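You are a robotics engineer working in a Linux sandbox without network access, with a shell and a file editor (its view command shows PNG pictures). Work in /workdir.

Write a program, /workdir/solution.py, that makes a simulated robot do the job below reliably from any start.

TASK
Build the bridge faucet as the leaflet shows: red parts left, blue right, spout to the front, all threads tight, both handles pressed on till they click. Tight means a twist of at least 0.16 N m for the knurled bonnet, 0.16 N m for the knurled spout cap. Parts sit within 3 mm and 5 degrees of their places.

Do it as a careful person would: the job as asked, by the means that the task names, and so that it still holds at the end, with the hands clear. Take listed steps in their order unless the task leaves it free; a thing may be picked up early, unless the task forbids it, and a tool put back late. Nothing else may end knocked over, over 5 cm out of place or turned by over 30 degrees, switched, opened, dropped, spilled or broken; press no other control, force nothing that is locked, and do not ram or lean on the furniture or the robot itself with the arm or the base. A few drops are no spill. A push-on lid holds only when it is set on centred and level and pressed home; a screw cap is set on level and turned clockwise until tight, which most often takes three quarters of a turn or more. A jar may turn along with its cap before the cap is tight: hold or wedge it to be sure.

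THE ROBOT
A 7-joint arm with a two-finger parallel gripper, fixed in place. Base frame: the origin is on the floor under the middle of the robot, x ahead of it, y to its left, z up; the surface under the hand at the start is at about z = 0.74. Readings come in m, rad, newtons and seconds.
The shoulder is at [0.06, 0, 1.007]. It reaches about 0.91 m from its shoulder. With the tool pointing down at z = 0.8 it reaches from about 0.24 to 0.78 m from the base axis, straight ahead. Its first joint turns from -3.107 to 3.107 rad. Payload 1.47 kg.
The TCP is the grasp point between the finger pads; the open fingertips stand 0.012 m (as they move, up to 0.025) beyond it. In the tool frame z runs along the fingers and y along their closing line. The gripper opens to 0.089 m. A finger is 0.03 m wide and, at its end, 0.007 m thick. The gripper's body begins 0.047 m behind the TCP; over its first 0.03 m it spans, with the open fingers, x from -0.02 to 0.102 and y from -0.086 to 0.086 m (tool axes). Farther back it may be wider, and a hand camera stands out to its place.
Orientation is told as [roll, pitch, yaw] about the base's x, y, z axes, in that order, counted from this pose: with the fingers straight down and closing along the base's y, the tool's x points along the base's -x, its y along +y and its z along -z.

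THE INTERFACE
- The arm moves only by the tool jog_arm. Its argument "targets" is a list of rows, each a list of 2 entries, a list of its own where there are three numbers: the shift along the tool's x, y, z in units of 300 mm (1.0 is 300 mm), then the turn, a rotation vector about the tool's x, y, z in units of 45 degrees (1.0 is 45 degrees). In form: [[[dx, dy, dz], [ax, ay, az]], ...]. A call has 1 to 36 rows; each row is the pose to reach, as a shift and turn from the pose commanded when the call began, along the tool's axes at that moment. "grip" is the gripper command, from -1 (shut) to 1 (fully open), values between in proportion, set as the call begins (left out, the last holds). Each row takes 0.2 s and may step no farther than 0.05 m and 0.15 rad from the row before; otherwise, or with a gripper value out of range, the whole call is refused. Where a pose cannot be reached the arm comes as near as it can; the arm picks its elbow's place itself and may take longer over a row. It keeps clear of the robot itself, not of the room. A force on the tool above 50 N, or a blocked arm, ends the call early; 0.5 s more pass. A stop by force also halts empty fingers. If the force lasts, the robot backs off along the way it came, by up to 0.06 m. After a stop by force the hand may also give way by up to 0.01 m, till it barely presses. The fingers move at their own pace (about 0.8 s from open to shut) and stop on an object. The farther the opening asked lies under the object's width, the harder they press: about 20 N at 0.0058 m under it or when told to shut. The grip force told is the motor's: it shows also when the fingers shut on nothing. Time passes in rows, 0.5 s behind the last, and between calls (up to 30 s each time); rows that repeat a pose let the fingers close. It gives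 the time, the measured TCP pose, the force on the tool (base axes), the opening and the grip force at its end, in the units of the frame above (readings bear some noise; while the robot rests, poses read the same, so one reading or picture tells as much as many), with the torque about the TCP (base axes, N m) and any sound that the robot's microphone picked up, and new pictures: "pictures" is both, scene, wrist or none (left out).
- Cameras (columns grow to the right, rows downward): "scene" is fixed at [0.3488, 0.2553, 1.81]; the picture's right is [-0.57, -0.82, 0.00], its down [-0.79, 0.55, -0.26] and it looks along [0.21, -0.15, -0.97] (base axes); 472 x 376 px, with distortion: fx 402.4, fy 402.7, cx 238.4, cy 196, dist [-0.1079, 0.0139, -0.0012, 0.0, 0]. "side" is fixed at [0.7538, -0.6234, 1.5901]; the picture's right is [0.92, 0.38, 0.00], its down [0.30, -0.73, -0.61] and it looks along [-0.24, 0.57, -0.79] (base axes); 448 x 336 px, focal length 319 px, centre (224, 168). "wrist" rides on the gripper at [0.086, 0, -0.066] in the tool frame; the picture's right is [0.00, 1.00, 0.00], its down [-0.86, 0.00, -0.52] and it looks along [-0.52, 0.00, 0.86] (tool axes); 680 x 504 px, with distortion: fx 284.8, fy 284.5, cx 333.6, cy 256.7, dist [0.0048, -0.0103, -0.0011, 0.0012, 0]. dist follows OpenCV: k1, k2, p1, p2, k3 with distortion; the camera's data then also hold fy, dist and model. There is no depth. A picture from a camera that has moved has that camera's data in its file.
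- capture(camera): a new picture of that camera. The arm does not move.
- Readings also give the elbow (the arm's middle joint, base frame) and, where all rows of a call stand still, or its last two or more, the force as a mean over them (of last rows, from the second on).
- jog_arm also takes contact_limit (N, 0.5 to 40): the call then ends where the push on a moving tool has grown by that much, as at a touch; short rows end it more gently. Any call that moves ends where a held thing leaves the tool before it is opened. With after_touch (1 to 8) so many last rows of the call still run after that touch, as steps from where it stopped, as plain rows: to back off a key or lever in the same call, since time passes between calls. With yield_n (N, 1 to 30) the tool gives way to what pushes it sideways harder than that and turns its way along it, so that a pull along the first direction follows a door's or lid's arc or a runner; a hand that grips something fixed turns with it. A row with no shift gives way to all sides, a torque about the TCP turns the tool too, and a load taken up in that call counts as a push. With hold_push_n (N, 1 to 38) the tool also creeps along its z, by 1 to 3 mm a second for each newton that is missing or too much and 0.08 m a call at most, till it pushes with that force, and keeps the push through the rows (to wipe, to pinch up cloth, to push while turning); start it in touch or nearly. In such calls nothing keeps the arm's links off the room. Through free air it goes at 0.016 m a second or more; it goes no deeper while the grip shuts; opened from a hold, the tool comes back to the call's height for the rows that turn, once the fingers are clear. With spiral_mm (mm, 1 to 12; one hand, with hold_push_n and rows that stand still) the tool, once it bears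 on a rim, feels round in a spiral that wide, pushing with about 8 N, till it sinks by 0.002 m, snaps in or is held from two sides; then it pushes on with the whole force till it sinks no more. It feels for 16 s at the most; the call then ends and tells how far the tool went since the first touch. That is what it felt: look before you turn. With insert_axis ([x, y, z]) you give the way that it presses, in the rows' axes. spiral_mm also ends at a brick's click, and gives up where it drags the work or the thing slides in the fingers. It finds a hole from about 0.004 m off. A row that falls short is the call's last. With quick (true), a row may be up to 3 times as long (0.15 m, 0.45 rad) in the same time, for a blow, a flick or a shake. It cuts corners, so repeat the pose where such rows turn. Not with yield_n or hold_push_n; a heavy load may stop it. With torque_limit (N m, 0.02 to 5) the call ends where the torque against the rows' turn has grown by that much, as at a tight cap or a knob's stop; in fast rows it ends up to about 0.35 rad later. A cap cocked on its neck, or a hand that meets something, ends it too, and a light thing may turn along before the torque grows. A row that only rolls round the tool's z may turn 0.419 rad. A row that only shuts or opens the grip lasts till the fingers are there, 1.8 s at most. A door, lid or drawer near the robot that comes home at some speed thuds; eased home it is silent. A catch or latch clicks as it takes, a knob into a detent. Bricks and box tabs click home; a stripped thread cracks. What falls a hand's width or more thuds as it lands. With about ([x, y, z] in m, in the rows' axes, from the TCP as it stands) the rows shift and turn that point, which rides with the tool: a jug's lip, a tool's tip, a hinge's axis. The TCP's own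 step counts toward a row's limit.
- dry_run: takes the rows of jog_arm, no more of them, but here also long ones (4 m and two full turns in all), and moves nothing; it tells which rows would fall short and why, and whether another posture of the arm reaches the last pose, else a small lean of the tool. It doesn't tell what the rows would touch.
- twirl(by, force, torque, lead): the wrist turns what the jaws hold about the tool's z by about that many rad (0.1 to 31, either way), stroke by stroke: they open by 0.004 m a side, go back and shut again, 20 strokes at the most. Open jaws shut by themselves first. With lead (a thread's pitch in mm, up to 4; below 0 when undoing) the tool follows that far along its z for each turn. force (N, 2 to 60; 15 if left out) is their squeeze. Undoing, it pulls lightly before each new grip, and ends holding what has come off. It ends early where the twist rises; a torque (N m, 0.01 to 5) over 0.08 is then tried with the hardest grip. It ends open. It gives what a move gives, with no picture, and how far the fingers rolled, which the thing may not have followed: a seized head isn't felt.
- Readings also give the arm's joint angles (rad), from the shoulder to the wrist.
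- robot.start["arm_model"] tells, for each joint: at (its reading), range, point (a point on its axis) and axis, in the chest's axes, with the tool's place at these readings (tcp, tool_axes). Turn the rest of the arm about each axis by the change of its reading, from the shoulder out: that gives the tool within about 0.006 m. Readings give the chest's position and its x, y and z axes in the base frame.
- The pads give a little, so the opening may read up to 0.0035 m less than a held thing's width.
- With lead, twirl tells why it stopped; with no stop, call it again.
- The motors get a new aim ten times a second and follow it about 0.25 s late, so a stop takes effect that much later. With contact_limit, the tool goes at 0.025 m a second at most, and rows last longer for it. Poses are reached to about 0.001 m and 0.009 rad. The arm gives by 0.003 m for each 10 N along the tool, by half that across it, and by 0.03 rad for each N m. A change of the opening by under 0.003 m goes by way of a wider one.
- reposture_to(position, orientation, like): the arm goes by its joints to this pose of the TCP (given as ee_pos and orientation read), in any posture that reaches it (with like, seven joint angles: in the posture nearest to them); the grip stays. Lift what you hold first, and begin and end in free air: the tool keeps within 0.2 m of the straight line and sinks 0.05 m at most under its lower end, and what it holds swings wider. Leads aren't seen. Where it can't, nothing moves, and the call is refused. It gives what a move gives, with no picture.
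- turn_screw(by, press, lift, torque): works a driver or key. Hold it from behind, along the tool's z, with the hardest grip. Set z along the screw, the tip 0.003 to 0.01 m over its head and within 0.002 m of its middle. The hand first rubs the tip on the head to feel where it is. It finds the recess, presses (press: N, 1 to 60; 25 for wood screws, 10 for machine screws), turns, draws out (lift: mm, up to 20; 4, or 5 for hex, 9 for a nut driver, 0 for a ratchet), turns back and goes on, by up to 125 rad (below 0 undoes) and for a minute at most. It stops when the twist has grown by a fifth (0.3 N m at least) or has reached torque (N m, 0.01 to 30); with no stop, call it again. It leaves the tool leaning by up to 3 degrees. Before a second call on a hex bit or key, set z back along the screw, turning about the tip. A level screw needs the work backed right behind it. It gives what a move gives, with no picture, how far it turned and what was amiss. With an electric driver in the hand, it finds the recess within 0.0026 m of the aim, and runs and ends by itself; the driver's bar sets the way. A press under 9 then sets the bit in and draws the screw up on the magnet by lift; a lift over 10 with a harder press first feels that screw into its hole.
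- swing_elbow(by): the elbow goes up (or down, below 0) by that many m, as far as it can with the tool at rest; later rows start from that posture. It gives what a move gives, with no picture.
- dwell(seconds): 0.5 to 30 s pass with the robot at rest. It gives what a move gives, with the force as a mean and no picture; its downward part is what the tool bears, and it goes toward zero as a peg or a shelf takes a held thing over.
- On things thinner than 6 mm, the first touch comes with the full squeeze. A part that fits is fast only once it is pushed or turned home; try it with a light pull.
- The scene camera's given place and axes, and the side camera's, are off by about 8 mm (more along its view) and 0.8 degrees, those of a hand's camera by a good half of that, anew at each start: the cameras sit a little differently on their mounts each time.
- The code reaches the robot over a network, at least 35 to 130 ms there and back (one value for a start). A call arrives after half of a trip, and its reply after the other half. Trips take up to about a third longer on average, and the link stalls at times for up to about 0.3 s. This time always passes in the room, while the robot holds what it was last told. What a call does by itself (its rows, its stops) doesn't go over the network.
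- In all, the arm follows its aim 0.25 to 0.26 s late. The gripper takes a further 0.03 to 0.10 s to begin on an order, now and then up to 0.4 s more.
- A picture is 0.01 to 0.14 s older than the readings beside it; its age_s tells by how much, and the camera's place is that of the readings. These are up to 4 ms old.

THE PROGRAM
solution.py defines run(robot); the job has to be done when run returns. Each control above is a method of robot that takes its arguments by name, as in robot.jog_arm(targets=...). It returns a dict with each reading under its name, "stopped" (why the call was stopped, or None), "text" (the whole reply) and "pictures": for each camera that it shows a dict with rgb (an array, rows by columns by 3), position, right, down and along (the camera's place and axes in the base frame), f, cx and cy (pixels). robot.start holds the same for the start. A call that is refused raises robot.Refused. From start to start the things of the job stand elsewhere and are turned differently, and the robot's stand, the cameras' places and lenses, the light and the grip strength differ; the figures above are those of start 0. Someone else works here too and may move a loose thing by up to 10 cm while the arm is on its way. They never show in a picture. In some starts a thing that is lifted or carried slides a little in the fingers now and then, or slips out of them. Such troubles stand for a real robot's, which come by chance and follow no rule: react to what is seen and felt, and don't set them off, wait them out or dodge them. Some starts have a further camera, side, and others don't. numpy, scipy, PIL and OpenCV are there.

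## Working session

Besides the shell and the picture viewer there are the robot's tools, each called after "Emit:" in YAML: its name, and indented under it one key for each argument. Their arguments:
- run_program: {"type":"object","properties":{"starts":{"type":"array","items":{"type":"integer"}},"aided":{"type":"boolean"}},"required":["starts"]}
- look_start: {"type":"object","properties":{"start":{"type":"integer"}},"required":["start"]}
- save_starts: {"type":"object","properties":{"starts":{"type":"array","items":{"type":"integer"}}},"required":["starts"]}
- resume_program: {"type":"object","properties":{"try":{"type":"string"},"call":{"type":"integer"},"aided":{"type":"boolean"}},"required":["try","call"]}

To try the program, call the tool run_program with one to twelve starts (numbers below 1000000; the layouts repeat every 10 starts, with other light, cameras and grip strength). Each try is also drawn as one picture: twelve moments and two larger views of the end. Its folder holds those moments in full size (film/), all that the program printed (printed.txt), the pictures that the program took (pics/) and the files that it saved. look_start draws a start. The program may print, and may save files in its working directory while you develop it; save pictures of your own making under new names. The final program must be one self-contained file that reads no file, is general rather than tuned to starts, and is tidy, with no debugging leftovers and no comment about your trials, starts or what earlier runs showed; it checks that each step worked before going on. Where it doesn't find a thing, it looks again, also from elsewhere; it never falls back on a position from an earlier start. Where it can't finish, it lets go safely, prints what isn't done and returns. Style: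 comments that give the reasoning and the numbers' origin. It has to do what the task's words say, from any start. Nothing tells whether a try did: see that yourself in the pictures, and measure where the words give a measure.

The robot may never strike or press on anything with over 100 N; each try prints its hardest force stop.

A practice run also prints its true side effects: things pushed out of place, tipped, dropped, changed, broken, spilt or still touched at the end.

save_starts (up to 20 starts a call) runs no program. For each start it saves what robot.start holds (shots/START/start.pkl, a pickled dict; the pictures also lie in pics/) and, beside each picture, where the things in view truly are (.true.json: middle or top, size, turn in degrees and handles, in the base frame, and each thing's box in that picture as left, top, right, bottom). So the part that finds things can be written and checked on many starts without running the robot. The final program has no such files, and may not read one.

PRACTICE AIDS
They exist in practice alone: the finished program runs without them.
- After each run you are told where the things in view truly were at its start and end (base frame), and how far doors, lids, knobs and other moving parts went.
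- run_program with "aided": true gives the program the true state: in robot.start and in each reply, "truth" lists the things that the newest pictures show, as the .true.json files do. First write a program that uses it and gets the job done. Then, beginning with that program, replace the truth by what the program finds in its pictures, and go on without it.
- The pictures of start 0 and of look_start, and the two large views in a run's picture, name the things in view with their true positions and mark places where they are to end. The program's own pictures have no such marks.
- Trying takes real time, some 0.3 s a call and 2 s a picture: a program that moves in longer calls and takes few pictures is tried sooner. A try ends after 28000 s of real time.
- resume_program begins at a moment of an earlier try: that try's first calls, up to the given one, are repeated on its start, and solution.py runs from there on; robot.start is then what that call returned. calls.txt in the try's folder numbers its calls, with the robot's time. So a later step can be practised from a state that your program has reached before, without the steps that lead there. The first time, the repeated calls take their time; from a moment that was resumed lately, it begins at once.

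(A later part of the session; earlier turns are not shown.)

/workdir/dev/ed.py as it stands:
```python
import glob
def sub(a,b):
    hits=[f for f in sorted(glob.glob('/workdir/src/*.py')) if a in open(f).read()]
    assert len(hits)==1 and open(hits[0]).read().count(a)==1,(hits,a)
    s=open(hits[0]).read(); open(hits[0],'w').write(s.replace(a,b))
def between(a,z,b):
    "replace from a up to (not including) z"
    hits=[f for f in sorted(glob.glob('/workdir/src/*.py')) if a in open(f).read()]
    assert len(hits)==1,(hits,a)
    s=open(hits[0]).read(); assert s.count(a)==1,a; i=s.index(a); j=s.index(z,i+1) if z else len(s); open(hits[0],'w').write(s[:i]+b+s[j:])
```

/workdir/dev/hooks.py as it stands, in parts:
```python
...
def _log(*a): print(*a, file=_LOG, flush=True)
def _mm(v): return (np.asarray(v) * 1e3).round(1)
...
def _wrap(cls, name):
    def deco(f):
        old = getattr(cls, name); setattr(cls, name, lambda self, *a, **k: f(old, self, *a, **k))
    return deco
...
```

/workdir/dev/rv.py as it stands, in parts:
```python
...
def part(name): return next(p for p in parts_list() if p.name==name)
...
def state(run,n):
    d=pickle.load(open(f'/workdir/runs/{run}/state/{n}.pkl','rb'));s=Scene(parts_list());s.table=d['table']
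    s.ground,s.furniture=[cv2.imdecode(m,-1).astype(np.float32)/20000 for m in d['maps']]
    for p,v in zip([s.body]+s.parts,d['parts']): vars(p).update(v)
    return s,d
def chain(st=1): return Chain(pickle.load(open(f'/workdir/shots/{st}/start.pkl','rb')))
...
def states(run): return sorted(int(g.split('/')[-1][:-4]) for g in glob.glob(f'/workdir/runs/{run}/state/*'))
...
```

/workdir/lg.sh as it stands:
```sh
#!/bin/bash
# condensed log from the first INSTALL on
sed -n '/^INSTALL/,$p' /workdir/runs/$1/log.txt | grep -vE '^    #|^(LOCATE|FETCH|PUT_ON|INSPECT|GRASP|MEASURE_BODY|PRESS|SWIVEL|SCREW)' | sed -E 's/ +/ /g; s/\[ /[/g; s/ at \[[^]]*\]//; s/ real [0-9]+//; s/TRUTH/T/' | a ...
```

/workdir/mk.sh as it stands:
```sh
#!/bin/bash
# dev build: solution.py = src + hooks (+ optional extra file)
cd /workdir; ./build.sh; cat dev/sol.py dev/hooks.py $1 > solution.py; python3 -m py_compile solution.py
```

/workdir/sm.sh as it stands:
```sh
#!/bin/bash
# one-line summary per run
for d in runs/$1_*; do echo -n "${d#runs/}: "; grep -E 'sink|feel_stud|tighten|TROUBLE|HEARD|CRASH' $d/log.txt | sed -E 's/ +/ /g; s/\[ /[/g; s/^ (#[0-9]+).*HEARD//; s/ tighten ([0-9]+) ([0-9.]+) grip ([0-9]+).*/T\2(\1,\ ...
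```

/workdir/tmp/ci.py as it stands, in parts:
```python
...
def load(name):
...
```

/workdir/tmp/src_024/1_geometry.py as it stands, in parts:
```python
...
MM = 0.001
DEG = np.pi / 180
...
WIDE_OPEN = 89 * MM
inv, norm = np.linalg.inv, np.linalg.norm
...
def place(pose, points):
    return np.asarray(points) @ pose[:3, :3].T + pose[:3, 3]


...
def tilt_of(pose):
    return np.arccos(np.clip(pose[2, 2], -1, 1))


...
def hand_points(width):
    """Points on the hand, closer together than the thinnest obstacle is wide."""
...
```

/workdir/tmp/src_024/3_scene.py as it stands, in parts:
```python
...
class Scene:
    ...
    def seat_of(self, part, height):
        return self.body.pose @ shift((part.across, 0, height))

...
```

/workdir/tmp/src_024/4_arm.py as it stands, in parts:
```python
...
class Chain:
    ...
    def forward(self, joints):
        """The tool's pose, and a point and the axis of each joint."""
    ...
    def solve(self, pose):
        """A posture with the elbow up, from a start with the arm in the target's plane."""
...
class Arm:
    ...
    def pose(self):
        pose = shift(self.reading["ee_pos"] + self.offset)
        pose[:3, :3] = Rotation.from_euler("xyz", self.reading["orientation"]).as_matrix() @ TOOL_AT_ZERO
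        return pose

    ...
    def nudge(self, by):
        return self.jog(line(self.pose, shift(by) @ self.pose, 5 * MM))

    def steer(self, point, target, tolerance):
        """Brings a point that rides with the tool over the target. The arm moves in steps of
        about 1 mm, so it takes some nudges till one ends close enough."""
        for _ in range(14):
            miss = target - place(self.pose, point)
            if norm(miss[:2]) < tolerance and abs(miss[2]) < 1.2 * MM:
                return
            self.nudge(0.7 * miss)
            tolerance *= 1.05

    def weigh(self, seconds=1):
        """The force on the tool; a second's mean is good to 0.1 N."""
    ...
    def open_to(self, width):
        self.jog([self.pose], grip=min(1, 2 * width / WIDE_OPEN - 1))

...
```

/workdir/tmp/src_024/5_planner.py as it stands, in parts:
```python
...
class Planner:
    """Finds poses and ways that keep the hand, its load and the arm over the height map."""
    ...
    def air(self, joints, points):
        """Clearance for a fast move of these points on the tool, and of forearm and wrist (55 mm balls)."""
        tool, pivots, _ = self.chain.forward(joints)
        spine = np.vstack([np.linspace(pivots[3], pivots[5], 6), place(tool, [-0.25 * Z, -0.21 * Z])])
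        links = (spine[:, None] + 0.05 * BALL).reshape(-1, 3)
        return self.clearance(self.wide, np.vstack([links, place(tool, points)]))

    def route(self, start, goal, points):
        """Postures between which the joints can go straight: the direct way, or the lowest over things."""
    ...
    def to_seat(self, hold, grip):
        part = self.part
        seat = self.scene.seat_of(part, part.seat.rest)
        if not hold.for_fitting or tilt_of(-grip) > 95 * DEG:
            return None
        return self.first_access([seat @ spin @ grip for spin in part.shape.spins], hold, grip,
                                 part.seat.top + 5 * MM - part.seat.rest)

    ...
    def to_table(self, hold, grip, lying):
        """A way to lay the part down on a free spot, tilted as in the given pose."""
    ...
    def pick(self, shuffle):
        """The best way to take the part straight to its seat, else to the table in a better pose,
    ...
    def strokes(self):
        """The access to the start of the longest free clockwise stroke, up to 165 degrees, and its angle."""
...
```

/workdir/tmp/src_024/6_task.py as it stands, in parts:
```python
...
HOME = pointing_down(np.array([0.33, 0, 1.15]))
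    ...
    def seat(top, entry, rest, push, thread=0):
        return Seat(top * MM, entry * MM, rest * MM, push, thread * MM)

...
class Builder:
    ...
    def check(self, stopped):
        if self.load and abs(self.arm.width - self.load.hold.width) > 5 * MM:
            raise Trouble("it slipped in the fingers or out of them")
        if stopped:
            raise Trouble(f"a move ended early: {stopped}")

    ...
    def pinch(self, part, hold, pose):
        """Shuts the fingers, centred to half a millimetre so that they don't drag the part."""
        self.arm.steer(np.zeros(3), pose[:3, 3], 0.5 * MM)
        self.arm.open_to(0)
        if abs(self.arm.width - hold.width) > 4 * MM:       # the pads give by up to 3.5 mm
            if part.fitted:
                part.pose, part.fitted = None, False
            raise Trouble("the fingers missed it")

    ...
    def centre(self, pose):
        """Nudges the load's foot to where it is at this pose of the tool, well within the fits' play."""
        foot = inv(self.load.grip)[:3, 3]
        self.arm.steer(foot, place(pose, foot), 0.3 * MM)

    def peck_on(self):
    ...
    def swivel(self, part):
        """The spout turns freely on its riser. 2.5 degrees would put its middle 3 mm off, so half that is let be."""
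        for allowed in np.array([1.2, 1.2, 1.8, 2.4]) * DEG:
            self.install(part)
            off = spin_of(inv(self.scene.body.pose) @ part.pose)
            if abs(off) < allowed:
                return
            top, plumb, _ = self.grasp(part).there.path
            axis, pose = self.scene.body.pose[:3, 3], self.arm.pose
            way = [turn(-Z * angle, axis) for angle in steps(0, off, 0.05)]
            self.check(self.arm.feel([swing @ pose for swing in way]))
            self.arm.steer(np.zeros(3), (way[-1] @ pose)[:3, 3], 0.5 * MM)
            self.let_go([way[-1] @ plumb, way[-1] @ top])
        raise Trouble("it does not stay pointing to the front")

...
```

View /workdir/tmp/m.png

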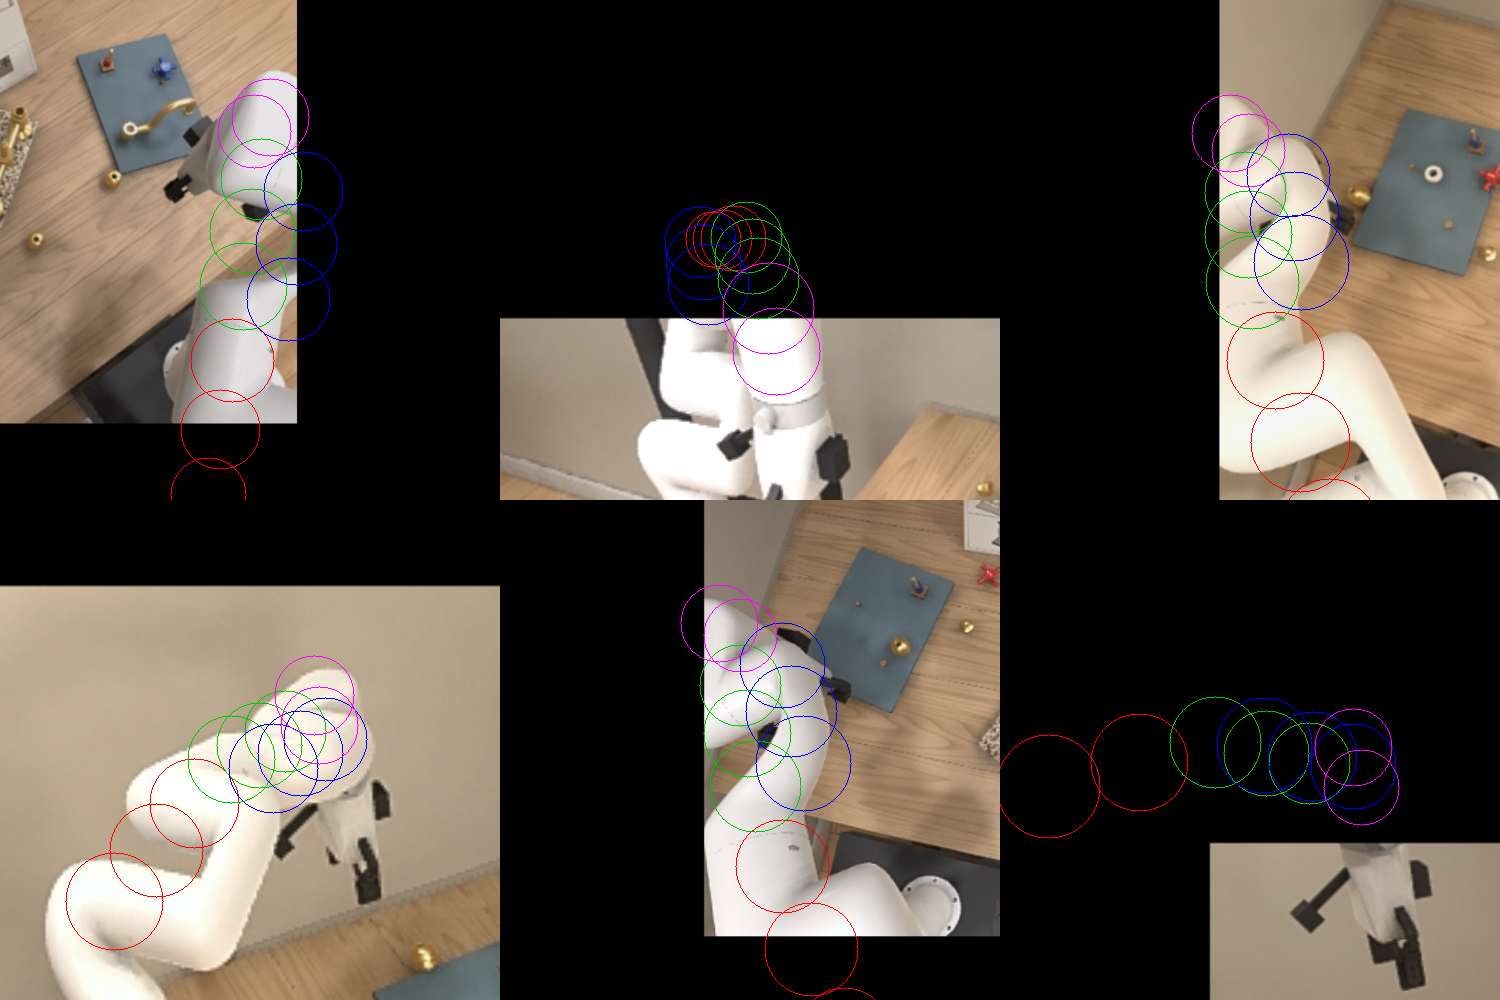

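```bash
cd /workdir && python3 - <<'EOF'
import sys; sys.path.insert(0,'dev')
from ed import *
between('''        """Clearance for a fast move of these points''','''        links = ''','''        """Clearance for a fast move of these points on the tool, and of forearm and wrist: balls of
        50 mm radius cover them, with the bow that the forearm makes round the sixth joint."""
        tool, pivots, axes = self.chain.forward(joints)
        forearm = pivots[5] - np.outer((0, 0.06, 0.12), axes[4])
        spine = np.vstack([np.linspace(pivots[3], forearm[-1], 4), forearm[:2], forearm - 0.055 * axes[5],
                           place(tool, [-0.25 * Z, -0.21 * Z])])
''')
sub('''                return
            self.nudge(0.7 * miss)
            tolerance *= 1.05
''','''                break
            if stopped := self.nudge(0.7 * miss):
                return stopped
            tolerance *= 1.05
        return None
''')
sub("        self.arm.steer(np.zeros(3), pose[:3, 3], 0.5 * MM)\n","        self.check(self.arm.steer(np.zeros(3), pose[:3, 3], 0.5 * MM))\n")
sub("        self.arm.steer(foot, place(pose, foot), 0.3 * MM)\n","        self.check(self.arm.steer(foot, place(pose, foot), 0.3 * MM))\n")
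sub("            self.arm.steer(np.zeros(3), (way[-1] @ pose)[:3, 3], 0.5 * MM)\n","            self.check(self.arm.steer(np.zeros(3), (way[-1] @ pose)[:3, 3], 0.5 * MM))\n")
sub('''2.5 degrees would put its middle 3 mm off, so half that is let be."""
        for allowed in np.array([1.2, 1.2, 1.8, 2.4]) * DEG:''','''2.5 degrees would put its middle 3 mm off, and a look is
        good to about 0.7; the aim is eased only if turning it doesn't get it closer."""
        for allowed in np.array([0.8, 1.2, 1.8, 2.4]) * DEG:''')
EOF
cat > dev/drop.py <<'EOF'

# ---- dev only: let go of parts in mid-carry, to exercise the recovery
_D = SimpleNamespace(rng=None, todo=None)
@_wrap(Arm, 'carry')
def _(old, s, joints):
    if _D.rng is None:
        _D.rng = np.random.default_rng(int(s.robot.start['pictures']['wrist']['rgb'].sum()))
        _D.todo = {n for n, p in _DROP.items() if _D.rng.random() < p}; _log('DROPS', _D.todo)
    name = _S.b.load.part.name
    if name not in _D.todo: return old(s, joints)
    _D.todo.discard(name); f = _D.rng.random()
    old(s, s.joints + (joints - s.joints) * max(f, .05)); _log(f'DROP {name} at {_mm(s.pose[:3,3]-[0,0,.74])}')
    s.open_to(min(s.width + 8 * MM, WIDE_OPEN)); s.open_to(0)
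    return 'the held thing left the tool'
_DROP = {'red cartridge': .3, 'blue cartridge': .3, 'right bonnet': .3, 'collar': .3, 'spout': .7, 'spout cap': .4, 'red handle': .4, 'blue handle': .4}
EOF
./mk.sh dev/drop.py; cat tmp/st.py; time python3 tmp/st.py 0 3
```

```text
import sys,glob; sys.path.insert(0,'/workdir/dev')
from rv import *
import collections
cv2.setNumThreads(1)
TIL={id(CARTRIDGE):[90],id(BONNET):[0,90,148],id(COLLAR):[0],id(CAP):[0,114],id(HANDLE):[0,50,180],id(SPOUT):[93,-93]}
def case(seed):
    r=np.random.default_rng(seed);st=seed%10;run=f'017_start{st}';s,d=state(run,min(int(g.split('/')[-1][:-4]) for g in glob.glob(f'/workdir/runs/{run}/state/*')));k=r.integers(9)
    for p in s.parts[:k]: p.pose=s.seat_of(p,p.seat.rest);p.fitted=True
    p=s.parts[k];a=p.middle;b=s.seat_of(p,0)[:3,3];H=s.heights(p);tilt=r.choice(TIL[id(p.shape)])
    while True:
        spot=a+(b-a)*r.random()+r.normal(size=3)*.05;pose=s.lay(p.shape,turn(Z*r.random()*7)@turn(Y*tilt*DEG)@turn(Z*(45*DEG if p.shape is HANDLE else 0)),spot);P=place(pose,p.shape.points)
        if Planner.clearance(H,P)>-1e-4 and np.ptp(s.ground[FINE.index(P)])<.001: break
    p.pose=pose;return s,p,tilt,chain(st),d
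if __name__=='__main__':
  res=collections.defaultdict(list);T=[]
  for seed in range(int(sys.argv[1]),int(sys.argv[2])):
    s,p,tilt,ch,d=case(seed);t0=time.time()
    try:
        pl=Planner(s,ch,p);hold,grip,acc,t=pl.pick(lambda:0);o='S' if t is None else f't{tilt_of(t)/DEG:.0f}h{[h.centre for h in p.shape.holds].index(hold.centre)}'
        Planner(s,ch).route(ch.solve(HOME),acc.joints,hand_points(round(hold.opening,3)))
        a2=pl.to_seat(hold,grip) if t is None else pl.to_table(hold,grip,t);pl.route(acc.joints,a2.joints,np.vstack([hand_points(hold.width),place(inv(grip),p.shape.points)]))
    except Trouble as e: o=f'FAIL{seed}'+('r' if 'free' in str(e) else '')
    res[p.name.split()[-1],int(tilt)].append(o);T.append(time.time()-t0)
  for k in sorted(res): print(k,dict(collections.Counter(res[k])))
  print('time',np.mean(T),max(T))Traceback (most recent call last):
  File "/workdir/tmp/st.py", line 19, in <module>
    pl=Planner(s,ch,p);hold,grip,acc,t=pl.pick(lambda:0);o='S' if t is None else f't{tilt_of(t)/DEG:.0f}h{[h.centre for h in p.shape.holds].index(hold.centre)}'
                       ^^^^^^^^^^^^^^^
TypeError: cannot unpack non-iterable Errand object

real	0m1.220s
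user	0m1.156s
sys	0m0.064s
```

```bash
cd /workdir && python3 - <<'EOF'
s=open('tmp/st.py').read()
s=s.replace("hold,grip,acc,t=pl.pick(lambda:0);","e=pl.pick(lambda:0);hold,grip,acc,t=e.hold,e.grip,e.there,None if e.to_seat else e.onward.path[-1]@inv(e.grip);")
s=s.replace("a2=pl.to_seat(hold,grip) if t is None else pl.to_table(hold,grip,t);","a2=e.onward;")
open('tmp/st.py','w').write(s)
EOF
cat > tmp/nom.py <<'EOF'
import sys,glob; sys.path.insert(0,'/workdir/dev')
from rv import *
for run in [f'025_start{n}' for n in range(33,43)]:
    s,d=state(run,states(run)[0]);ch=chain(int(run[-1]));o=[]
    for p in s.parts:
        if p.pose is None: o.append('?');continue
        try:
            pl=Planner(s,ch,p);e=pl.pick(lambda:0);o.append(f"{'S' if e.to_seat else 'T'}{tilt_of(-e.there.path[-1])/DEG:.0f}/{tilt_of(-e.grip)/DEG:.0f}")
            Planner(s,ch).route(ch.solve(HOME),e.there.joints,hand_points(e.hold.opening));pl.route(e.there.joints,e.onward.joints,np.vstack([hand_points(e.hold.width),place(inv(e.grip),p.shape.points)]))
        except Trouble as t: o.append(str(t))
        p.pose=s.seat_of(p,p.seat.rest);p.fitted=True
        if p.seat.thread: o[-1]+=f'({Planner(s,ch,p).strokes()[1]/DEG:.0f})'
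    print(run,*o,flush=True)
EOF
(python3 tmp/nom.py; timeout 400 python3 tmp/st.py 150 250) > tmp/a.txt 2>&1 & timeout 550 python3 tmp/st.py 0 150; wait; cat tmp/a.txt
```

```text
('bonnet', 0) {'S': 8}
('bonnet', 90) {'S': 5}
('bonnet', 148) {'t90h0': 7, 't30h0': 3, 'S': 1}
('cap', 0) {'S': 9}
('cap', 114) {'t30h0': 2, 'FAIL5': 1, 't114h0': 2, 'S': 2, 'FAIL100': 1}
('cartridge', 90) {'S': 22, 't90h2': 3, 't90h1': 4, 'FAIL94': 1, 'FAIL107': 1}
('collar', 0) {'S': 27}
('handle', 0) {'S': 8}
('handle', 50) {'t0h1': 15}
('handle', 180) {'t180h1': 1, 't75h1': 7, 't180h0': 2, 't75h0': 3}
('spout', -93) {'S': 10}
('spout', 93) {'S': 1, 't93h1': 4}
time 0.5898267889022827 1.4756848812103271
025_start33 S10/10 S0/0 S10/10(165) S0/0(165) S0/0 S2/0 S0/0(90) S10/10 S0/0
025_start34 S20/20 S0/0 S0/0(165) S0/0(165) S0/0 S18/20 S0/0(90) S0/0 S30/30
025_start35 S0/0 S0/0 S0/0(165) T52/100(165) S0/0 S2/0 S10/10(90) S10/10 S0/0
025_start36 S10/10 S0/0 S0/0(165) S0/0(165) S0/0 S2/0 S0/0(90) S10/10 S0/0
025_start37 S0/0 S0/0 S0/0(165) S10/10(165) S0/0 S2/0 S20/20(90) S0/0 S0/0
025_start38 S0/0 S1/0 S0/0(165) S0/0(165) S30/30 S2/0 T20/100(90) S10/10 S0/0
025_start39 S10/10 S0/0 S0/0(165) S0/0(165) S0/0 S2/0 S10/10(90) S10/10 S0/0
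025_start40 S10/10 S10/10 S0/0(165) S0/0(165) S0/0 S2/0 T19/100(90) S0/0 S0/0
025_start41 S0/0 S0/0 S0/0(165) S65/40(165) S0/0 S2/0 S0/0(90) S0/0 S0/0
025_start42 S10/10 S0/0 S0/0(165) S10/10(165) S0/0 S2/0 S10/10(90) S10/10 S0/0
('bonnet', 0) {'S': 6}
('bonnet', 90) {'FAIL154': 1, 'S': 6}
('bonnet', 148) {'t90h0': 9, 'S': 2}
('cap', 0) {'S': 8}
('cap', 114) {'t114h0': 1, 'FAIL175': 1, 'FAIL181': 1, 't30h0': 1, 'FAIL217': 1, 'S': 1}
('cartridge', 90) {'t90h2': 1, 'S': 11, 'FAIL212': 1, 'FAIL214': 1, 't90h1': 1}
('collar', 0) {'S': 10}
('handle', 0) {'S': 6}
('handle', 50) {'t0h1': 9}
('handle', 180) {'t75h0': 3, 't75h1': 7, 't180h0': 1, 't180h1': 1}
('spout', -93) {'S': 5}
('spout', 93) {'S': 2, 't93h1': 3}
time 0.6473192834854126 1.3327679634094238
```

Emit:
run_program:
  starts: [50,51,52,53,54,56,57,59]
  aided: true

```text
start 50: the program ran to its end; ended at 1910 s after 1050 calls; force stops 0; side effects: none; picture: runs/026_start50/film.png
truly, at the start (base frame, m): faucet body on its granite slab middle [0.67, 0.083, 0.829], turned 126.0 degrees; red cartridge middle [0.728, -0.282, 0.791], turned -109.0 degrees; blue cartridge middle [0.722, 0.309, 0.791], turned -99.0 degrees; porcelain collar middle [0.524, 0.306, 0.761], turned -34.0 degrees; swan neck spout middle [0.536, -0.272, 0.815], turned -19.0 degrees; knurled bonnet middle [0.478, 0.11, 0.757], turned 77.0 degrees; hot handle middle [0.667, 0.366, 0.769], turned 70.0 degrees; knurled bonnet middle [0.493, -0.116, 0.757], turned -78.0 degrees; cold handle middle [0.636, -0.386, 0.769], turned -114.0 degrees; knurled spout cap middle [0.423, 0.423, 0.752], turned 73.0 degrees; collar board middle [0.623, 0.386, 0.753], turned -99.0 degrees
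truly, at the end (base frame, m): faucet body on its granite slab middle [0.67, 0.083, 0.829], turned 126.0 degrees; red cartridge middle [0.711, -0.011, 0.874], turned -76.0 degrees; blue cartridge middle [0.593, 0.15, 0.874], turned -115.0 degrees; porcelain collar middle [0.652, 0.069, 0.859], turned -87.0 degrees; swan neck spout middle [0.706, 0.109, 0.928], turned 126.0 degrees; knurled bonnet middle [0.711, -0.011, 0.864], turned 51.0 degrees; hot handle middle [0.711, -0.011, 0.908], turned -144.0 degrees; knurled bonnet middle [0.593, 0.15, 0.864], turned 12.0 degrees; cold handle middle [0.593, 0.15, 0.908], turned -54.0 degrees; knurled spout cap middle [0.652, 0.07, 0.925], turned -125.0 degrees
collar: it slipped in the fingers or out of them
spout cap: reposture_to was refused: it found no way there; nothing moved
red handle: it slipped in the fingers or out of them
blue handle: it is no longer there
blue handle: it slipped in the fingers or out of them
The faucet is built.

start 51: the program ran to its end; ended at 1581 s after 867 calls; force stops 0; side effects: none; picture: runs/026_start51/film.png
truly, at the start (base frame, m): faucet body on its granite slab middle [0.483, -0.075, 0.829], turned -3.0 degrees; red cartridge middle [0.707, -0.281, 0.791], turned -99.0 degrees; blue cartridge middle [0.725, 0.229, 0.791], turned -87.0 degrees; porcelain collar middle [0.636, 0.291, 0.761], turned -26.0 degrees; swan neck spout middle [0.516, -0.303, 0.815], turned -9.0 degrees; knurled bonnet middle [0.546, 0.422, 0.763], turned 129.0 degrees; hot handle middle [0.662, 0.17, 0.769], turned -100.0 degrees; knurled bonnet middle [0.657, -0.289, 0.771], turned -78.0 degrees; cold handle middle [0.61, -0.382, 0.769], turned -99.0 degrees; knurled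 spout cap middle [0.516, 0.124, 0.758], turned -88.0 degrees; collar board middle [0.612, 0.283, 0.753], turned -87.0 degrees
truly, at the end (base frame, m): faucet body on its granite slab middle [0.483, -0.075, 0.829], turned -3.0 degrees; red cartridge middle [0.384, -0.048, 0.874], turned -74.0 degrees; blue cartridge middle [0.584, -0.059, 0.874], turned -109.0 degrees; porcelain collar middle [0.484, -0.053, 0.859], turned -40.0 degrees; swan neck spout middle [0.481, -0.12, 0.928], turned -3.0 degrees; knurled bonnet middle [0.584, -0.059, 0.864], turned 53.0 degrees; hot handle middle [0.385, -0.048, 0.908], turned 87.0 degrees; knurled bonnet middle [0.385, -0.048, 0.864], turned -61.0 degrees; cold handle middle [0.584, -0.059, 0.908], turned -93.0 degrees; knurled spout cap middle [0.485, -0.053, 0.925], turned -141.0 degrees
red cartridge: it slipped in the fingers or out of them
right bonnet: no place to look from
red handle: it slipped in the fingers or out of them
The faucet is built.

start 52: the program ran to its end; ended at 1652 s after 961 calls; force stops 0; side effects: none; picture: runs/026_start52/film.png
truly, at the start (base frame, m): faucet body on its granite slab middle [0.493, -0.136, 0.829], turned 154.0 degrees; red cartridge middle [0.679, -0.377, 0.791], turned -101.0 degrees; blue cartridge middle [0.702, 0.176, 0.791], turned -101.0 degrees; porcelain collar middle [0.692, -0.062, 0.747], turned -66.0 degrees; swan neck spout middle [0.487, -0.393, 0.815], turned -11.0 degrees; knurled bonnet middle [0.567, 0.182, 0.771], turned -68.0 degrees; hot handle middle [0.767, 0.031, 0.755], turned -134.0 degrees; knurled bonnet middle [0.787, -0.162, 0.757], turned -178.0 degrees; cold handle middle [0.594, -0.468, 0.769],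 turned -18.0 degrees; knurled spout cap middle [0.645, 0.056, 0.758], turned 134.0 degrees; spout board middle [0.559, -0.415, 0.764], turned -101.0 degrees
truly, at the end (base frame, m): faucet body on its granite slab middle [0.493, -0.136, 0.829], turned 154.0 degrees; red cartridge middle [0.572, -0.2, 0.874], turned -94.0 degrees; blue cartridge middle [0.393, -0.111, 0.874], turned -128.0 degrees; porcelain collar middle [0.483, -0.156, 0.859], turned -81.0 degrees; swan neck spout middle [0.513, -0.095, 0.928], turned 154.0 degrees; knurled bonnet middle [0.573, -0.2, 0.864], turned -88.0 degrees; hot handle middle [0.573, -0.2, 0.908], turned 63.0 degrees; knurled bonnet middle [0.393, -0.111, 0.864], turned -16.0 degrees; cold handle middle [0.393, -0.111, 0.908], turned -26.0 degrees; knurled spout cap middle [0.483, -0.156, 0.925], turned 156.0 degrees
collar: it is no longer there
spout: it slipped in the fingers or out of them
The faucet is built.

start 53: the program ran to its end; ended at 1456 s after 806 calls; force stops 0; side effects: none; picture: runs/026_start53/film.png
truly, at the start (base frame, m): faucet body on its granite slab middle [0.613, 0.001, 0.829], turned -84.0 degrees; red cartridge middle [0.74, -0.296, 0.791], turned -105.0 degrees; blue cartridge middle [0.673, 0.28, 0.791], turned -97.0 degrees; porcelain collar middle [0.465, 0.045, 0.747], turned 38.0 degrees; swan neck spout middle [0.548, -0.299, 0.815], turned -15.0 degrees; knurled bonnet middle [0.512, 0.455, 0.771], turned 159.0 degrees; hot handle middle [0.66, 0.414, 0.769], turned 2.0 degrees; knurled bonnet middle [0.485, -0.31, 0.771], turned -150.0 degrees; cold handle middle [0.657, -0.362, 0.769], turned 126.0 degrees; knurled spout cap middle [0.739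, 0.168, 0.758], turned -54.0 degrees; spout board middle [0.618, -0.326, 0.764], turned -105.0 degrees
truly, at the end (base frame, m): faucet body on its granite slab middle [0.612, 0.001, 0.829], turned -84.0 degrees; red cartridge middle [0.624, 0.103, 0.874], turned -69.0 degrees; blue cartridge middle [0.645, -0.096, 0.874], turned -139.0 degrees; porcelain collar middle [0.634, 0.004, 0.859], turned 38.0 degrees; swan neck spout middle [0.567, -0.004, 0.928], turned -84.0 degrees; knurled bonnet middle [0.645, -0.096, 0.864], turned 121.0 degrees; hot handle middle [0.623, 0.103, 0.908], turned 6.0 degrees; knurled bonnet middle [0.623, 0.103, 0.864], turned 50.0 degrees; cold handle middle [0.645, -0.096, 0.908], turned -174.0 degrees; knurled spout cap middle [0.634, 0.003, 0.925], turned -81.0 degrees
right bonnet: it slipped in the fingers or out of them
The faucet is built.

start 54: the program ran to its end; ended at 1491 s after 842 calls; force stops 0; side effects: none; picture: runs/026_start54/film.png
truly, at the start (base frame, m): faucet body on its granite slab middle [0.632, -0.165, 0.829], turned -88.0 degrees; red cartridge middle [0.744, -0.42, 0.791], turned -96.0 degrees; blue cartridge middle [0.73, 0.065, 0.791], turned -90.0 degrees; porcelain collar middle [0.473, -0.049, 0.747], turned 153.0 degrees; swan neck spout middle [0.554, -0.454, 0.815], turned -6.0 degrees; knurled bonnet middle [0.522, -0.212, 0.757], turned 103.0 degrees; hot handle middle [0.754, 0.157, 0.769], turned 102.0 degrees; knurled bonnet middle [0.737, -0.221, 0.757], turned 58.0 degrees; cold handle middle [0.637, -0.522, 0.769], turned 175.0 degrees; knurled spout cap middle [0.643, 0.266, 0.758], turned 87.0 degrees; spout board middle [0.628, -0.469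, 0.764], turned -96.0 degrees
truly, at the end (base frame, m): faucet body on its granite slab middle [0.632, -0.165, 0.829], turned -88.0 degrees; red cartridge middle [0.651, -0.065, 0.874], turned -88.0 degrees; blue cartridge middle [0.657, -0.265, 0.874], turned -130.0 degrees; swan neck spout middle [0.587, -0.167, 0.928], turned -88.0 degrees; knurled bonnet middle [0.657, -0.264, 0.864], turned 108.0 degrees; hot handle middle [0.651, -0.065, 0.908], turned 92.0 degrees; knurled bonnet middle [0.651, -0.065, 0.864], turned 10.0 degrees; cold handle middle [0.657, -0.264, 0.908], turned -178.0 degrees; knurled spout cap middle [0.654, -0.164, 0.925], turned 51.0 degrees
collar: it slipped in the fingers or out of them
spout cap: it is no longer there
The faucet is built.

start 56: the program ran to its end; ended at 1582 s after 875 calls; force stops 0; side effects: none; picture: runs/026_start56/film.png
truly, at the start (base frame, m): faucet body on its granite slab middle [0.48, -0.012, 0.829], turned -105.0 degrees; red cartridge middle [0.739, -0.254, 0.791], turned -87.0 degrees; blue cartridge middle [0.712, 0.265, 0.791], turned -94.0 degrees; porcelain collar middle [0.698, 0.186, 0.747], turned 26.0 degrees; swan neck spout middle [0.557, -0.317, 0.815], turned 3.0 degrees; knurled bonnet middle [0.545, 0.438, 0.771], turned -129.0 degrees; hot handle middle [0.71, 0.387, 0.769], turned -66.0 degrees; knurled bonnet middle [0.67, -0.047, 0.757], turned -152.0 degrees; cold handle middle [0.657, -0.359, 0.769], turned 79.0 degrees; knurled spout cap middle [0.497, 0.247, 0.772], turned -118.0 degrees
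truly, at the end (base frame, m): faucet body on its granite slab middle [0.48, -0.012, 0.829], turned -105.0 degrees; red cartridge middle [0.526, 0.079, 0.874], turned -58.0 degrees; blue cartridge middle [0.476, -0.115, 0.874], turned -130.0 degrees; porcelain collar middle [0.501, -0.019, 0.859], turned 4.0 degrees; swan neck spout middle [0.437, 0.0, 0.928], turned -105.0 degrees; knurled bonnet middle [0.476, -0.115, 0.864], turned 176.0 degrees; hot handle middle [0.527, 0.079, 0.908], turned -104.0 degrees; knurled bonnet middle [0.527, 0.079, 0.864], turned -122.0 degrees; cold handle middle [0.476, -0.115, 0.908], turned 75.0 degrees; knurled spout cap middle [0.501, -0.018, 0.925], turned -139.0 degrees
collar: it slipped in the fingers or out of them
red handle: it slipped in the fingers or out of them
blue handle: it slipped in the fingers or out of them
The faucet is built.

start 57: the program ran to its end; ended at 1838 s after 1076 calls; force stops 0; side effects: none; picture: runs/026_start57/film.png
truly, at the start (base frame, m): faucet body on its granite slab middle [0.583, 0.007, 0.829], turned -124.0 degrees; red cartridge middle [0.698, -0.24, 0.791], turned -92.0 degrees; blue cartridge middle [0.721, 0.267, 0.791], turned -86.0 degrees; porcelain collar middle [0.527, 0.431, 0.761], turned -36.0 degrees; swan neck spout middle [0.511, -0.286, 0.815], turned -2.0 degrees; knurled bonnet middle [0.71, 0.402, 0.771], turned -29.0 degrees; hot handle middle [0.633, 0.376, 0.769], turned -86.0 degrees; knurled bonnet middle [0.66, -0.188, 0.771], turned 91.0 degrees; cold handle middle [0.628, -0.323, 0.769], turned 170.0 degrees; knurled spout cap middle [0.802, 0.272, 0.758], turned 78.0 degrees; spout board middle [0.586, -0.296,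 0.764], turned -92.0 degrees
truly, at the end (base frame, m): faucet body on its granite slab middle [0.583, 0.007, 0.829], turned -124.0 degrees; red cartridge middle [0.657, 0.078, 0.874], turned -61.0 degrees; blue cartridge middle [0.546, -0.088, 0.874], turned 132.0 degrees; porcelain collar middle [0.601, -0.005, 0.859], turned -77.0 degrees; swan neck spout middle [0.546, 0.032, 0.928], turned -124.0 degrees; knurled bonnet middle [0.546, -0.088, 0.864], turned -65.0 degrees; hot handle middle [0.657, 0.078, 0.908], turned -124.0 degrees; knurled bonnet middle [0.657, 0.078, 0.864], turned 129.0 degrees; cold handle middle [0.546, -0.088, 0.908], turned -124.0 degrees; knurled spout cap middle [0.601, -0.005, 0.925], turned 67.0 degrees
blue cartridge: it slipped in the fingers or out of them
right bonnet: it slipped in the fingers or out of them
collar: it slipped in the fingers or out of them
spout: it slipped in the fingers or out of them
spout: a move ended early: stopped in row 10: the force on the tool changed by as much as was asked; the commanded pose now lies on the row's line, as far along as the tool got
The faucet is built.

start 59: the program ran to its end; ended at 1779 s after 978 calls; force stops 0; side effects: none; picture: runs/026_start59/film.png
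truly, at the start (base frame, m): faucet body on its granite slab middle [0.523, -0.133, 0.829], turned 158.0 degrees; red cartridge middle [0.695, -0.34, 0.791], turned -95.0 degrees; blue cartridge middle [0.709, 0.223, 0.791], turned -79.0 degrees; porcelain collar middle [0.496, 0.064, 0.747], turned -85.0 degrees; swan neck spout middle [0.506, -0.375, 0.815], turned -5.0 degrees; knurled bonnet middle [0.716, 0.078, 0.757], turned -87.0 degrees; hot handle middle [0.723, 0.297, 0.769], turned -95.0 degrees; knurled bonnet middle [0.599, -0.283, 0.771], turned 178.0 degrees; cold handle middle [0.607, -0.41, 0.769], turned -17.0 degrees; knurled spout cap middle [0.589, 0.053, 0.758], turned -130.0 degrees; collar board middle [0.59, 0.261, 0.753], turned -79.0 degrees
truly, at the end (base frame, m): faucet body on its granite slab middle [0.523, -0.133, 0.829], turned 158.0 degrees; red cartridge middle [0.608, -0.19, 0.874], turned -97.0 degrees; blue cartridge middle [0.422, -0.116, 0.874], turned -120.0 degrees; porcelain collar middle [0.515, -0.153, 0.859], turned -115.0 degrees; swan neck spout middle [0.54, -0.091, 0.928], turned 158.0 degrees; knurled bonnet middle [0.422, -0.116, 0.864], turned -137.0 degrees; hot handle middle [0.608, -0.19, 0.908], turned 158.0 degrees; knurled bonnet middle [0.608, -0.19, 0.864], turned 16.0 degrees; cold handle middle [0.422, -0.116, 0.908], turned -21.0 degrees; knurled spout cap middle [0.515, -0.153, 0.925], turned -178.0 degrees
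red cartridge: it slipped in the fingers or out of them
left bonnet: the fingers missed it
right bonnet: it slipped in the fingers or out of them
spout cap: it slipped in the fingers or out of them
The faucet is built.
```

```bash
cd /workdir
cat > tr.sh <<'EOF'
#!/bin/bash
/workdir/lg.sh $1 | grep -v 'fixed faucet' | grep -B${3:-3} -A${4:-6} -E "$2" | cut -c1-125
EOF
chmod +x tr.sh; ./tr.sh 026_start50 'refused|no longer' 2 6; echo ======; ./tr.sh 026_start51 'no place' 4 4; echo =====; ./tr.sh 026_start52 'no longer' 2 5; echo =====;  ./tr.sh 026_start54 'no longer' 2 5; echo ====; ./tr.sh 026_start59 'missed' 2 6
```

```text
 pick hold 0/16 slant 100 grip [19. 0. 15.8] tooltilt 15 then 30
1;LAY_DOWN #656
TROUBLE reposture_to was refused: it found no way there; nothing moved
RECOVER #657
LAY_DOWN #658
INSTALL #676 spout cap
 loose spout cap v[109, 110, 111] 1.03 tilt 115.6 T d[0.7 -1.1 -0.9] tilt 114
 pick hold 0/16 slant 100 grip [19. 0. 15.8] tooltilt 16 then 30
5;LAY_DOWN #694
--
 loose blue handle v[154, 155, 156] 0.98 tilt 0.0 T d[1.1 -1.4 0.1] tilt 0 dyaw 0.3
 pick hold 0/16 slant 0 grip [-0. 0. 30.9] tooltilt 0 then None
TROUBLE it is no longer there
RECOVER #936
INSTALL #950 blue handle
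 loose blue handle v[162, 163, 164] 0.01 tilt 0.0 T d[-65.3 -53.4 0.1] tilt 0 dyaw -41.3
 loose blue handle v[163, 162, 164] 0.95 tilt 0.0 T d[0.6 -1.2 0.1] tilt 0 dyaw 0.0
 loose blue handle v[165, 166, 167] 0.98 tilt 0.0 T d[0.5 -1.2 0.1] tilt 0 dyaw -0.0
 pick hold 0/6 slant 10 grip [1.8 0. 30.8] tooltilt 10 then None
======
1; fixed left bonnet v[44, 45, 46] 0.73 tilt 0.8 T d[-0.8 -1.3 -1.3] tilt 0 seat [0.1 -0.2 111.3]
1;0;0;5;1;0;0; tighten 7 0.24 grip 25.0
 fixed left bonnet v[51, 52, 53] 0.77 tilt 0.7 T d[-1. -1.2 -0.3] tilt 0 seat [0.1 -0.1 107.4]
INSTALL #240 right bonnet
TROUBLE no place to look from
RECOVER #249
INSTALL #263 right bonnet
SURVEY #263
 loose right bonnet v[63, 62, 58] 1.01 tilt 26.6 T d[-1.4 -1.2 -2.6] tilt 23
=====
 loose collar v[61, 62, 63] 1.13 tilt 0.0 T d[-0.4 -1.4 -0.4] tilt 0
 pick hold 0/16 slant 0 grip [-0. 0. 27.3] tooltilt 0 then None
TROUBLE it is no longer there
RECOVER #384
INSTALL #399 collar
 loose collar v[69, 70, 71] -0.08 tilt 0.0 T d[19.4 66.1 -0.4] tilt 0
 loose collar v[71, 70, 69] 1.23 tilt 0.0 T d[-0.6 -1. -0.4] tilt 0
 loose collar v[69, 71] 0.44 tilt 73.1 T d[159.5 227.6 12.8] tilt 0
=====
 loose spout cap v[88, 89, 90] 0.98 tilt 0.0 T d[0.4 -1.4 -0.4] tilt 0
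 pick hold 0/16 slant 0 grip [-9. 0. 27.7] tooltilt 0 then None
TROUBLE it is no longer there
RECOVER #565
INSTALL #578 spout cap
 loose spout cap v[96, 97, 98] 0.02 tilt 0.0 T d[-48.9 -89.5 -0.4] tilt 0
 loose spout cap v[97, 96, 98] 0.95 tilt 0.0 T d[0.8 -0.7 -0.4] tilt 0
 loose spout cap v[99, 100, 101] 0.96 tilt 0.0 T d[0.6 -1.1 -0.4] tilt 0
====
 loose left bonnet v[45, 46, 47] 1.11 tilt 0.0 T d[-0.1 -0.1 0.1] tilt 0
 pick hold 0/16 slant 0 grip [-0. 0. 28.] tooltilt 0 then None
2;TROUBLE the fingers missed it
RECOVER #179
INSTALL #196 left bonnet
 loose left bonnet v[53, 54, 55] -0.00 tilt 0.0 T d[32.7 66.5 0.1] tilt 0
 loose left bonnet v[55, 54, 53] 1.04 tilt 0.0 T d[-0. -0.8 0.1] tilt 0
 loose left bonnet v[54] 0.19 tilt 0.0 T d[-404.5 -66.2 -13.9] tilt 0
 loose left bonnet v[56, 57, 58] 1.05 tilt 0.0 T d[0.5 0.3 0.1] tilt 0
```

```bash
cd /workdir && ./tr.sh 026_start52 'DROP spout' 0 12; echo ====; ./tr.sh 026_start57 'DROP spout' 0 24
```

```text
DROP spout
TROUBLE it slipped in the fingers or out of them
RECOVER #505
INSTALL #518 spout
 loose spout v[94, 95, 96] 0.02 tilt 4.7 T d[14.4 -34.4 53.8] tilt 111 dyaw -121.2
 loose spout v[94, 95, 96] 0.97 tilt 111.2 T d[1. -2.2 0.7] tilt 111 dyaw -0.4
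 loose spout v[97, 98, 99] 0.96 tilt 110.9 T d[0.6 -2.2 0.4] tilt 111 dyaw -1.1
 pick hold 1/16 slant 140 grip [11.6 -62. 48.2] tooltilt 29 then 111
1;LAY_DOWN #540
 loose spout v[101, 102, 103] 0.98 tilt 94.3 T d[1.4 -0.8 -0.9] tilt 93 dyaw -14.7
 pick hold 1/16 slant 50 grip [19.6 -62. 66.7] tooltilt 44 then None
7; held v105 0.00 tilt 94.9 T d[1.9 -1.4 -1.3] tilt 94 dyaw -7.5 moved [0.9 -0.1 -0.1] 0.3
 held v106 0.00 tilt 0.2 T d[0.7 -0.4 -2.2] tilt 2 dyaw -0.1 moved [0.4 -0.1 -0.7] 0.1 seat [1.5 1. 250.7] spin -0.6
====
DROP spout
TROUBLE it slipped in the fingers or out of them
RECOVER #534
INSTALL #546 spout
 loose spout v[109, 110, 111] -0.06 tilt 3.6 T d[-23.2 23.6 35.5] tilt 93 dyaw -132.6
 loose spout v[109, 110, 111] 0.96 tilt 92.5 T d[-2.1 0.8 -0.1] tilt 93 dyaw -16.8
 loose spout v[112, 113, 114] 0.97 tilt 93.0 T d[-2. 0.9 -0.2] tilt 93 dyaw -4.6
 pick hold 1/16 slant 70 grip [-20. -62. 59.7] tooltilt 23 then None
1; held v116 0.00 tilt 93.4 T d[-2.3 0.7 -0.5] tilt 93 dyaw -5.6 moved [-0.3 -0.1 -1. ] -0.5
 held v117 0.00 tilt 5.9 T d[-1. -0. -2.] tilt 5 dyaw 0.3 moved [-0.6 0. -0.1] -0.1 seat [-5.3 5.3 242.1] spin -0.0
 sink #572-606 aside [-0. -0.4] foot [-1. 0. 166.7] push [-0.4 0.3 1. ]
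 feel_stud 96 True h 170.6 moved [3.1 -0.7 0. ] [-0. -2.8 -0. ]
 sink #703-785 aside [-0. -0.4] foot [-0.4 -0.8 126.6] push [0. 0.3 3.6]
TROUBLE a move ended early: stopped in row 10: the force on the tool changed by as much as was asked; the commanded pose now 
RECOVER #787
INSTALL #803 spout
 fixed spout v[122, 123, 124] 0.91 tilt 2.5 T d[-0.6 -0.2 -1.4] tilt 3 dyaw -0.0 seat [-0.6 0.8 127. ] spin 10.8
 pick hold 0/16 slant 0 grip [-0. -65. 91.] tooltilt 3 then None
1;1;INSTALL #821 spout
 fixed spout v[125, 126, 127] 0.89 tilt 1.7 T d[-1.5 -0.2 -2.1] tilt 2 dyaw 0.2 seat [0.1 0.3 126.4] spin 0.1
INSTALL #830 spout cap
 loose spout cap v[128, 129, 130] 0.98 tilt 0.0 T d[-1.2 -0.1 -0.1] tilt 0
 pick hold 0/16 slant 20 grip [-2.4 0. 29.7] tooltilt 20 then None
2; held v132 0.00 tilt 0.3 T d[-1.1 -0.5 -0.3] tilt 0 moved [0.1 0. -0.3] 0.1
 held v133 0.00 tilt 0.4 T d[-1.6 -0.7 -0.5] tilt 0 moved [0. -0. -0.2] 0.0 seat [-0. 1. 226.7]
```

```bash
cd /workdir && grep -B3 -A12 "INSTALL #240" runs/026_start51/log.txt | sed -E 's/ F \[.*q357/ q/' | cut -c1-150; sed -n 238,256p runs/026_start51/calls.txt | paste -sd'|'; grep -B4 -A8 "LAY_DOWN #656" runs/026_start50/log.txt | sed -E 's/ F \[.*q357/ q/' | cut -c1-150; grep -c -i refus runs/02[456]*/calls.txt | grep -v ':0'
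```

```text
    #240 486.4 jog_1 {'pictures': 'wrist'} [332.9 -37.5 233. ] q [0.03 0.02 2.  ]  
  fixed left bonnet v[51, 52, 53] 0.77 at [384.  -49.4 106.7] tilt 0.7 TRUTH d[-1.  -1.2 -0.3] tilt 0 seat [  0.1  -0.1 107.4]
SCREW #240 real 581 right bonnet
INSTALL #240 real 581 right bonnet
LOCATE #240 real 581 right bonnet
    #241 488.1 jog_2 {'contact_limit': 12} [333.2 -37.3 239.1] q [0.03 0.02 2.  ]  
    #242 490.1 jog_7 {'contact_limit': 12} [303.1 -33.2 245.2] q [0.03 0.03 2.  ]  
    #243 494.5 jog_18 {'contact_limit': 12} [244.5 -24.7 306. ] q [0.02 0.02 2.  ]  
    #244 499.9 jog_24 {'contact_limit': 12} [243.7 -25.5 424.8] q [0.01 0.01 2.  ]  
    #245 502.3 jog_9 {'contact_limit': 12} [214.1 -20.9 457.3] q [0.01 0.01 2.  ]  
    #246 505.7 jog_14 {'contact_limit': 12} [154.6 -12.3 489.8] q [0.   0.01 2.  ]  
    #247 508.2 jog_9 {'contact_limit': 12} [155.6 -13.2 533.2] q [0. 0. 2.]  
    #248 510.2 jog_7 {'contact_limit': 12} [124.9  -8.3 542.1] q [0.   0.01 2.  ]  
    #249 513.7 jog_13 {'contact_limit': 12} [ 65.5  -0.9 557. ] q [ 0.04 -0.05  2.13]  
TROUBLE no place to look from
RECOVER #249 real 601
238 483.7 s reposture_to|239 485.6 s reposture_to|240 486.4 s jog_arm|241 488.1 s jog_arm|242 490.1 s jog_arm|243 494.5 s jog_arm|244 499.9 s jog_arm|245 502.3 s jog_arm|246 505.7 s jog_arm|247 508.2 s jog_arm|248 510.2 s jog_arm|249 513.7 s jog_arm|250 514.9 s jog_arm|251 516.4 s jog_arm|252 518.8 s reposture_to|253 521.0 s reposture_to|254 523.3 s reposture_to|255 524.1 s jog_arm|256 525.5 s reposture_to
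    #654 1153.4 jog_1  [418.3 422.1  30.3] q [-0.04 -0.42 -1.7 ]  
  steer 1 [ 0.2 -0.3  0.9]
    #655 1154.6 jog_1 {'grip': -1.0} [418.3 422.3  30.5] q [-0.04 -0.42 -1.7 ]  
    #656 1157.5 jog_11 {'contact_limit': 12} [418.3 423.5  79. ] q [-0.   -0.39 -1.74]  
LAY_DOWN #656 real 1450
    #657 1159.0 jog_4  [416.7 424.5 150. ] q [ 0.03 -0.35 -1.79]  
TROUBLE reposture_to was refused: it found no way there; nothing moved
RECOVER #657 real 1453
    #658 1160.5 jog_3  [416.7 424.7 149.9] q [ 0.03 -0.35 -1.79]  
LAY_DOWN #658 real 1454
    #659 1162.5 repo0  [502.6 151.2 148.5] q [ 0.02 -0.18 -0.9 ]  
    #660 1164.3 repo0  [431.9 -66.1 150.5] q [-0.27 -0.    0.  ]  
    #661 1165.7 jog_4  [431.2 -64.9  79.2] q [-0.26  0.04 -0.04]  
```

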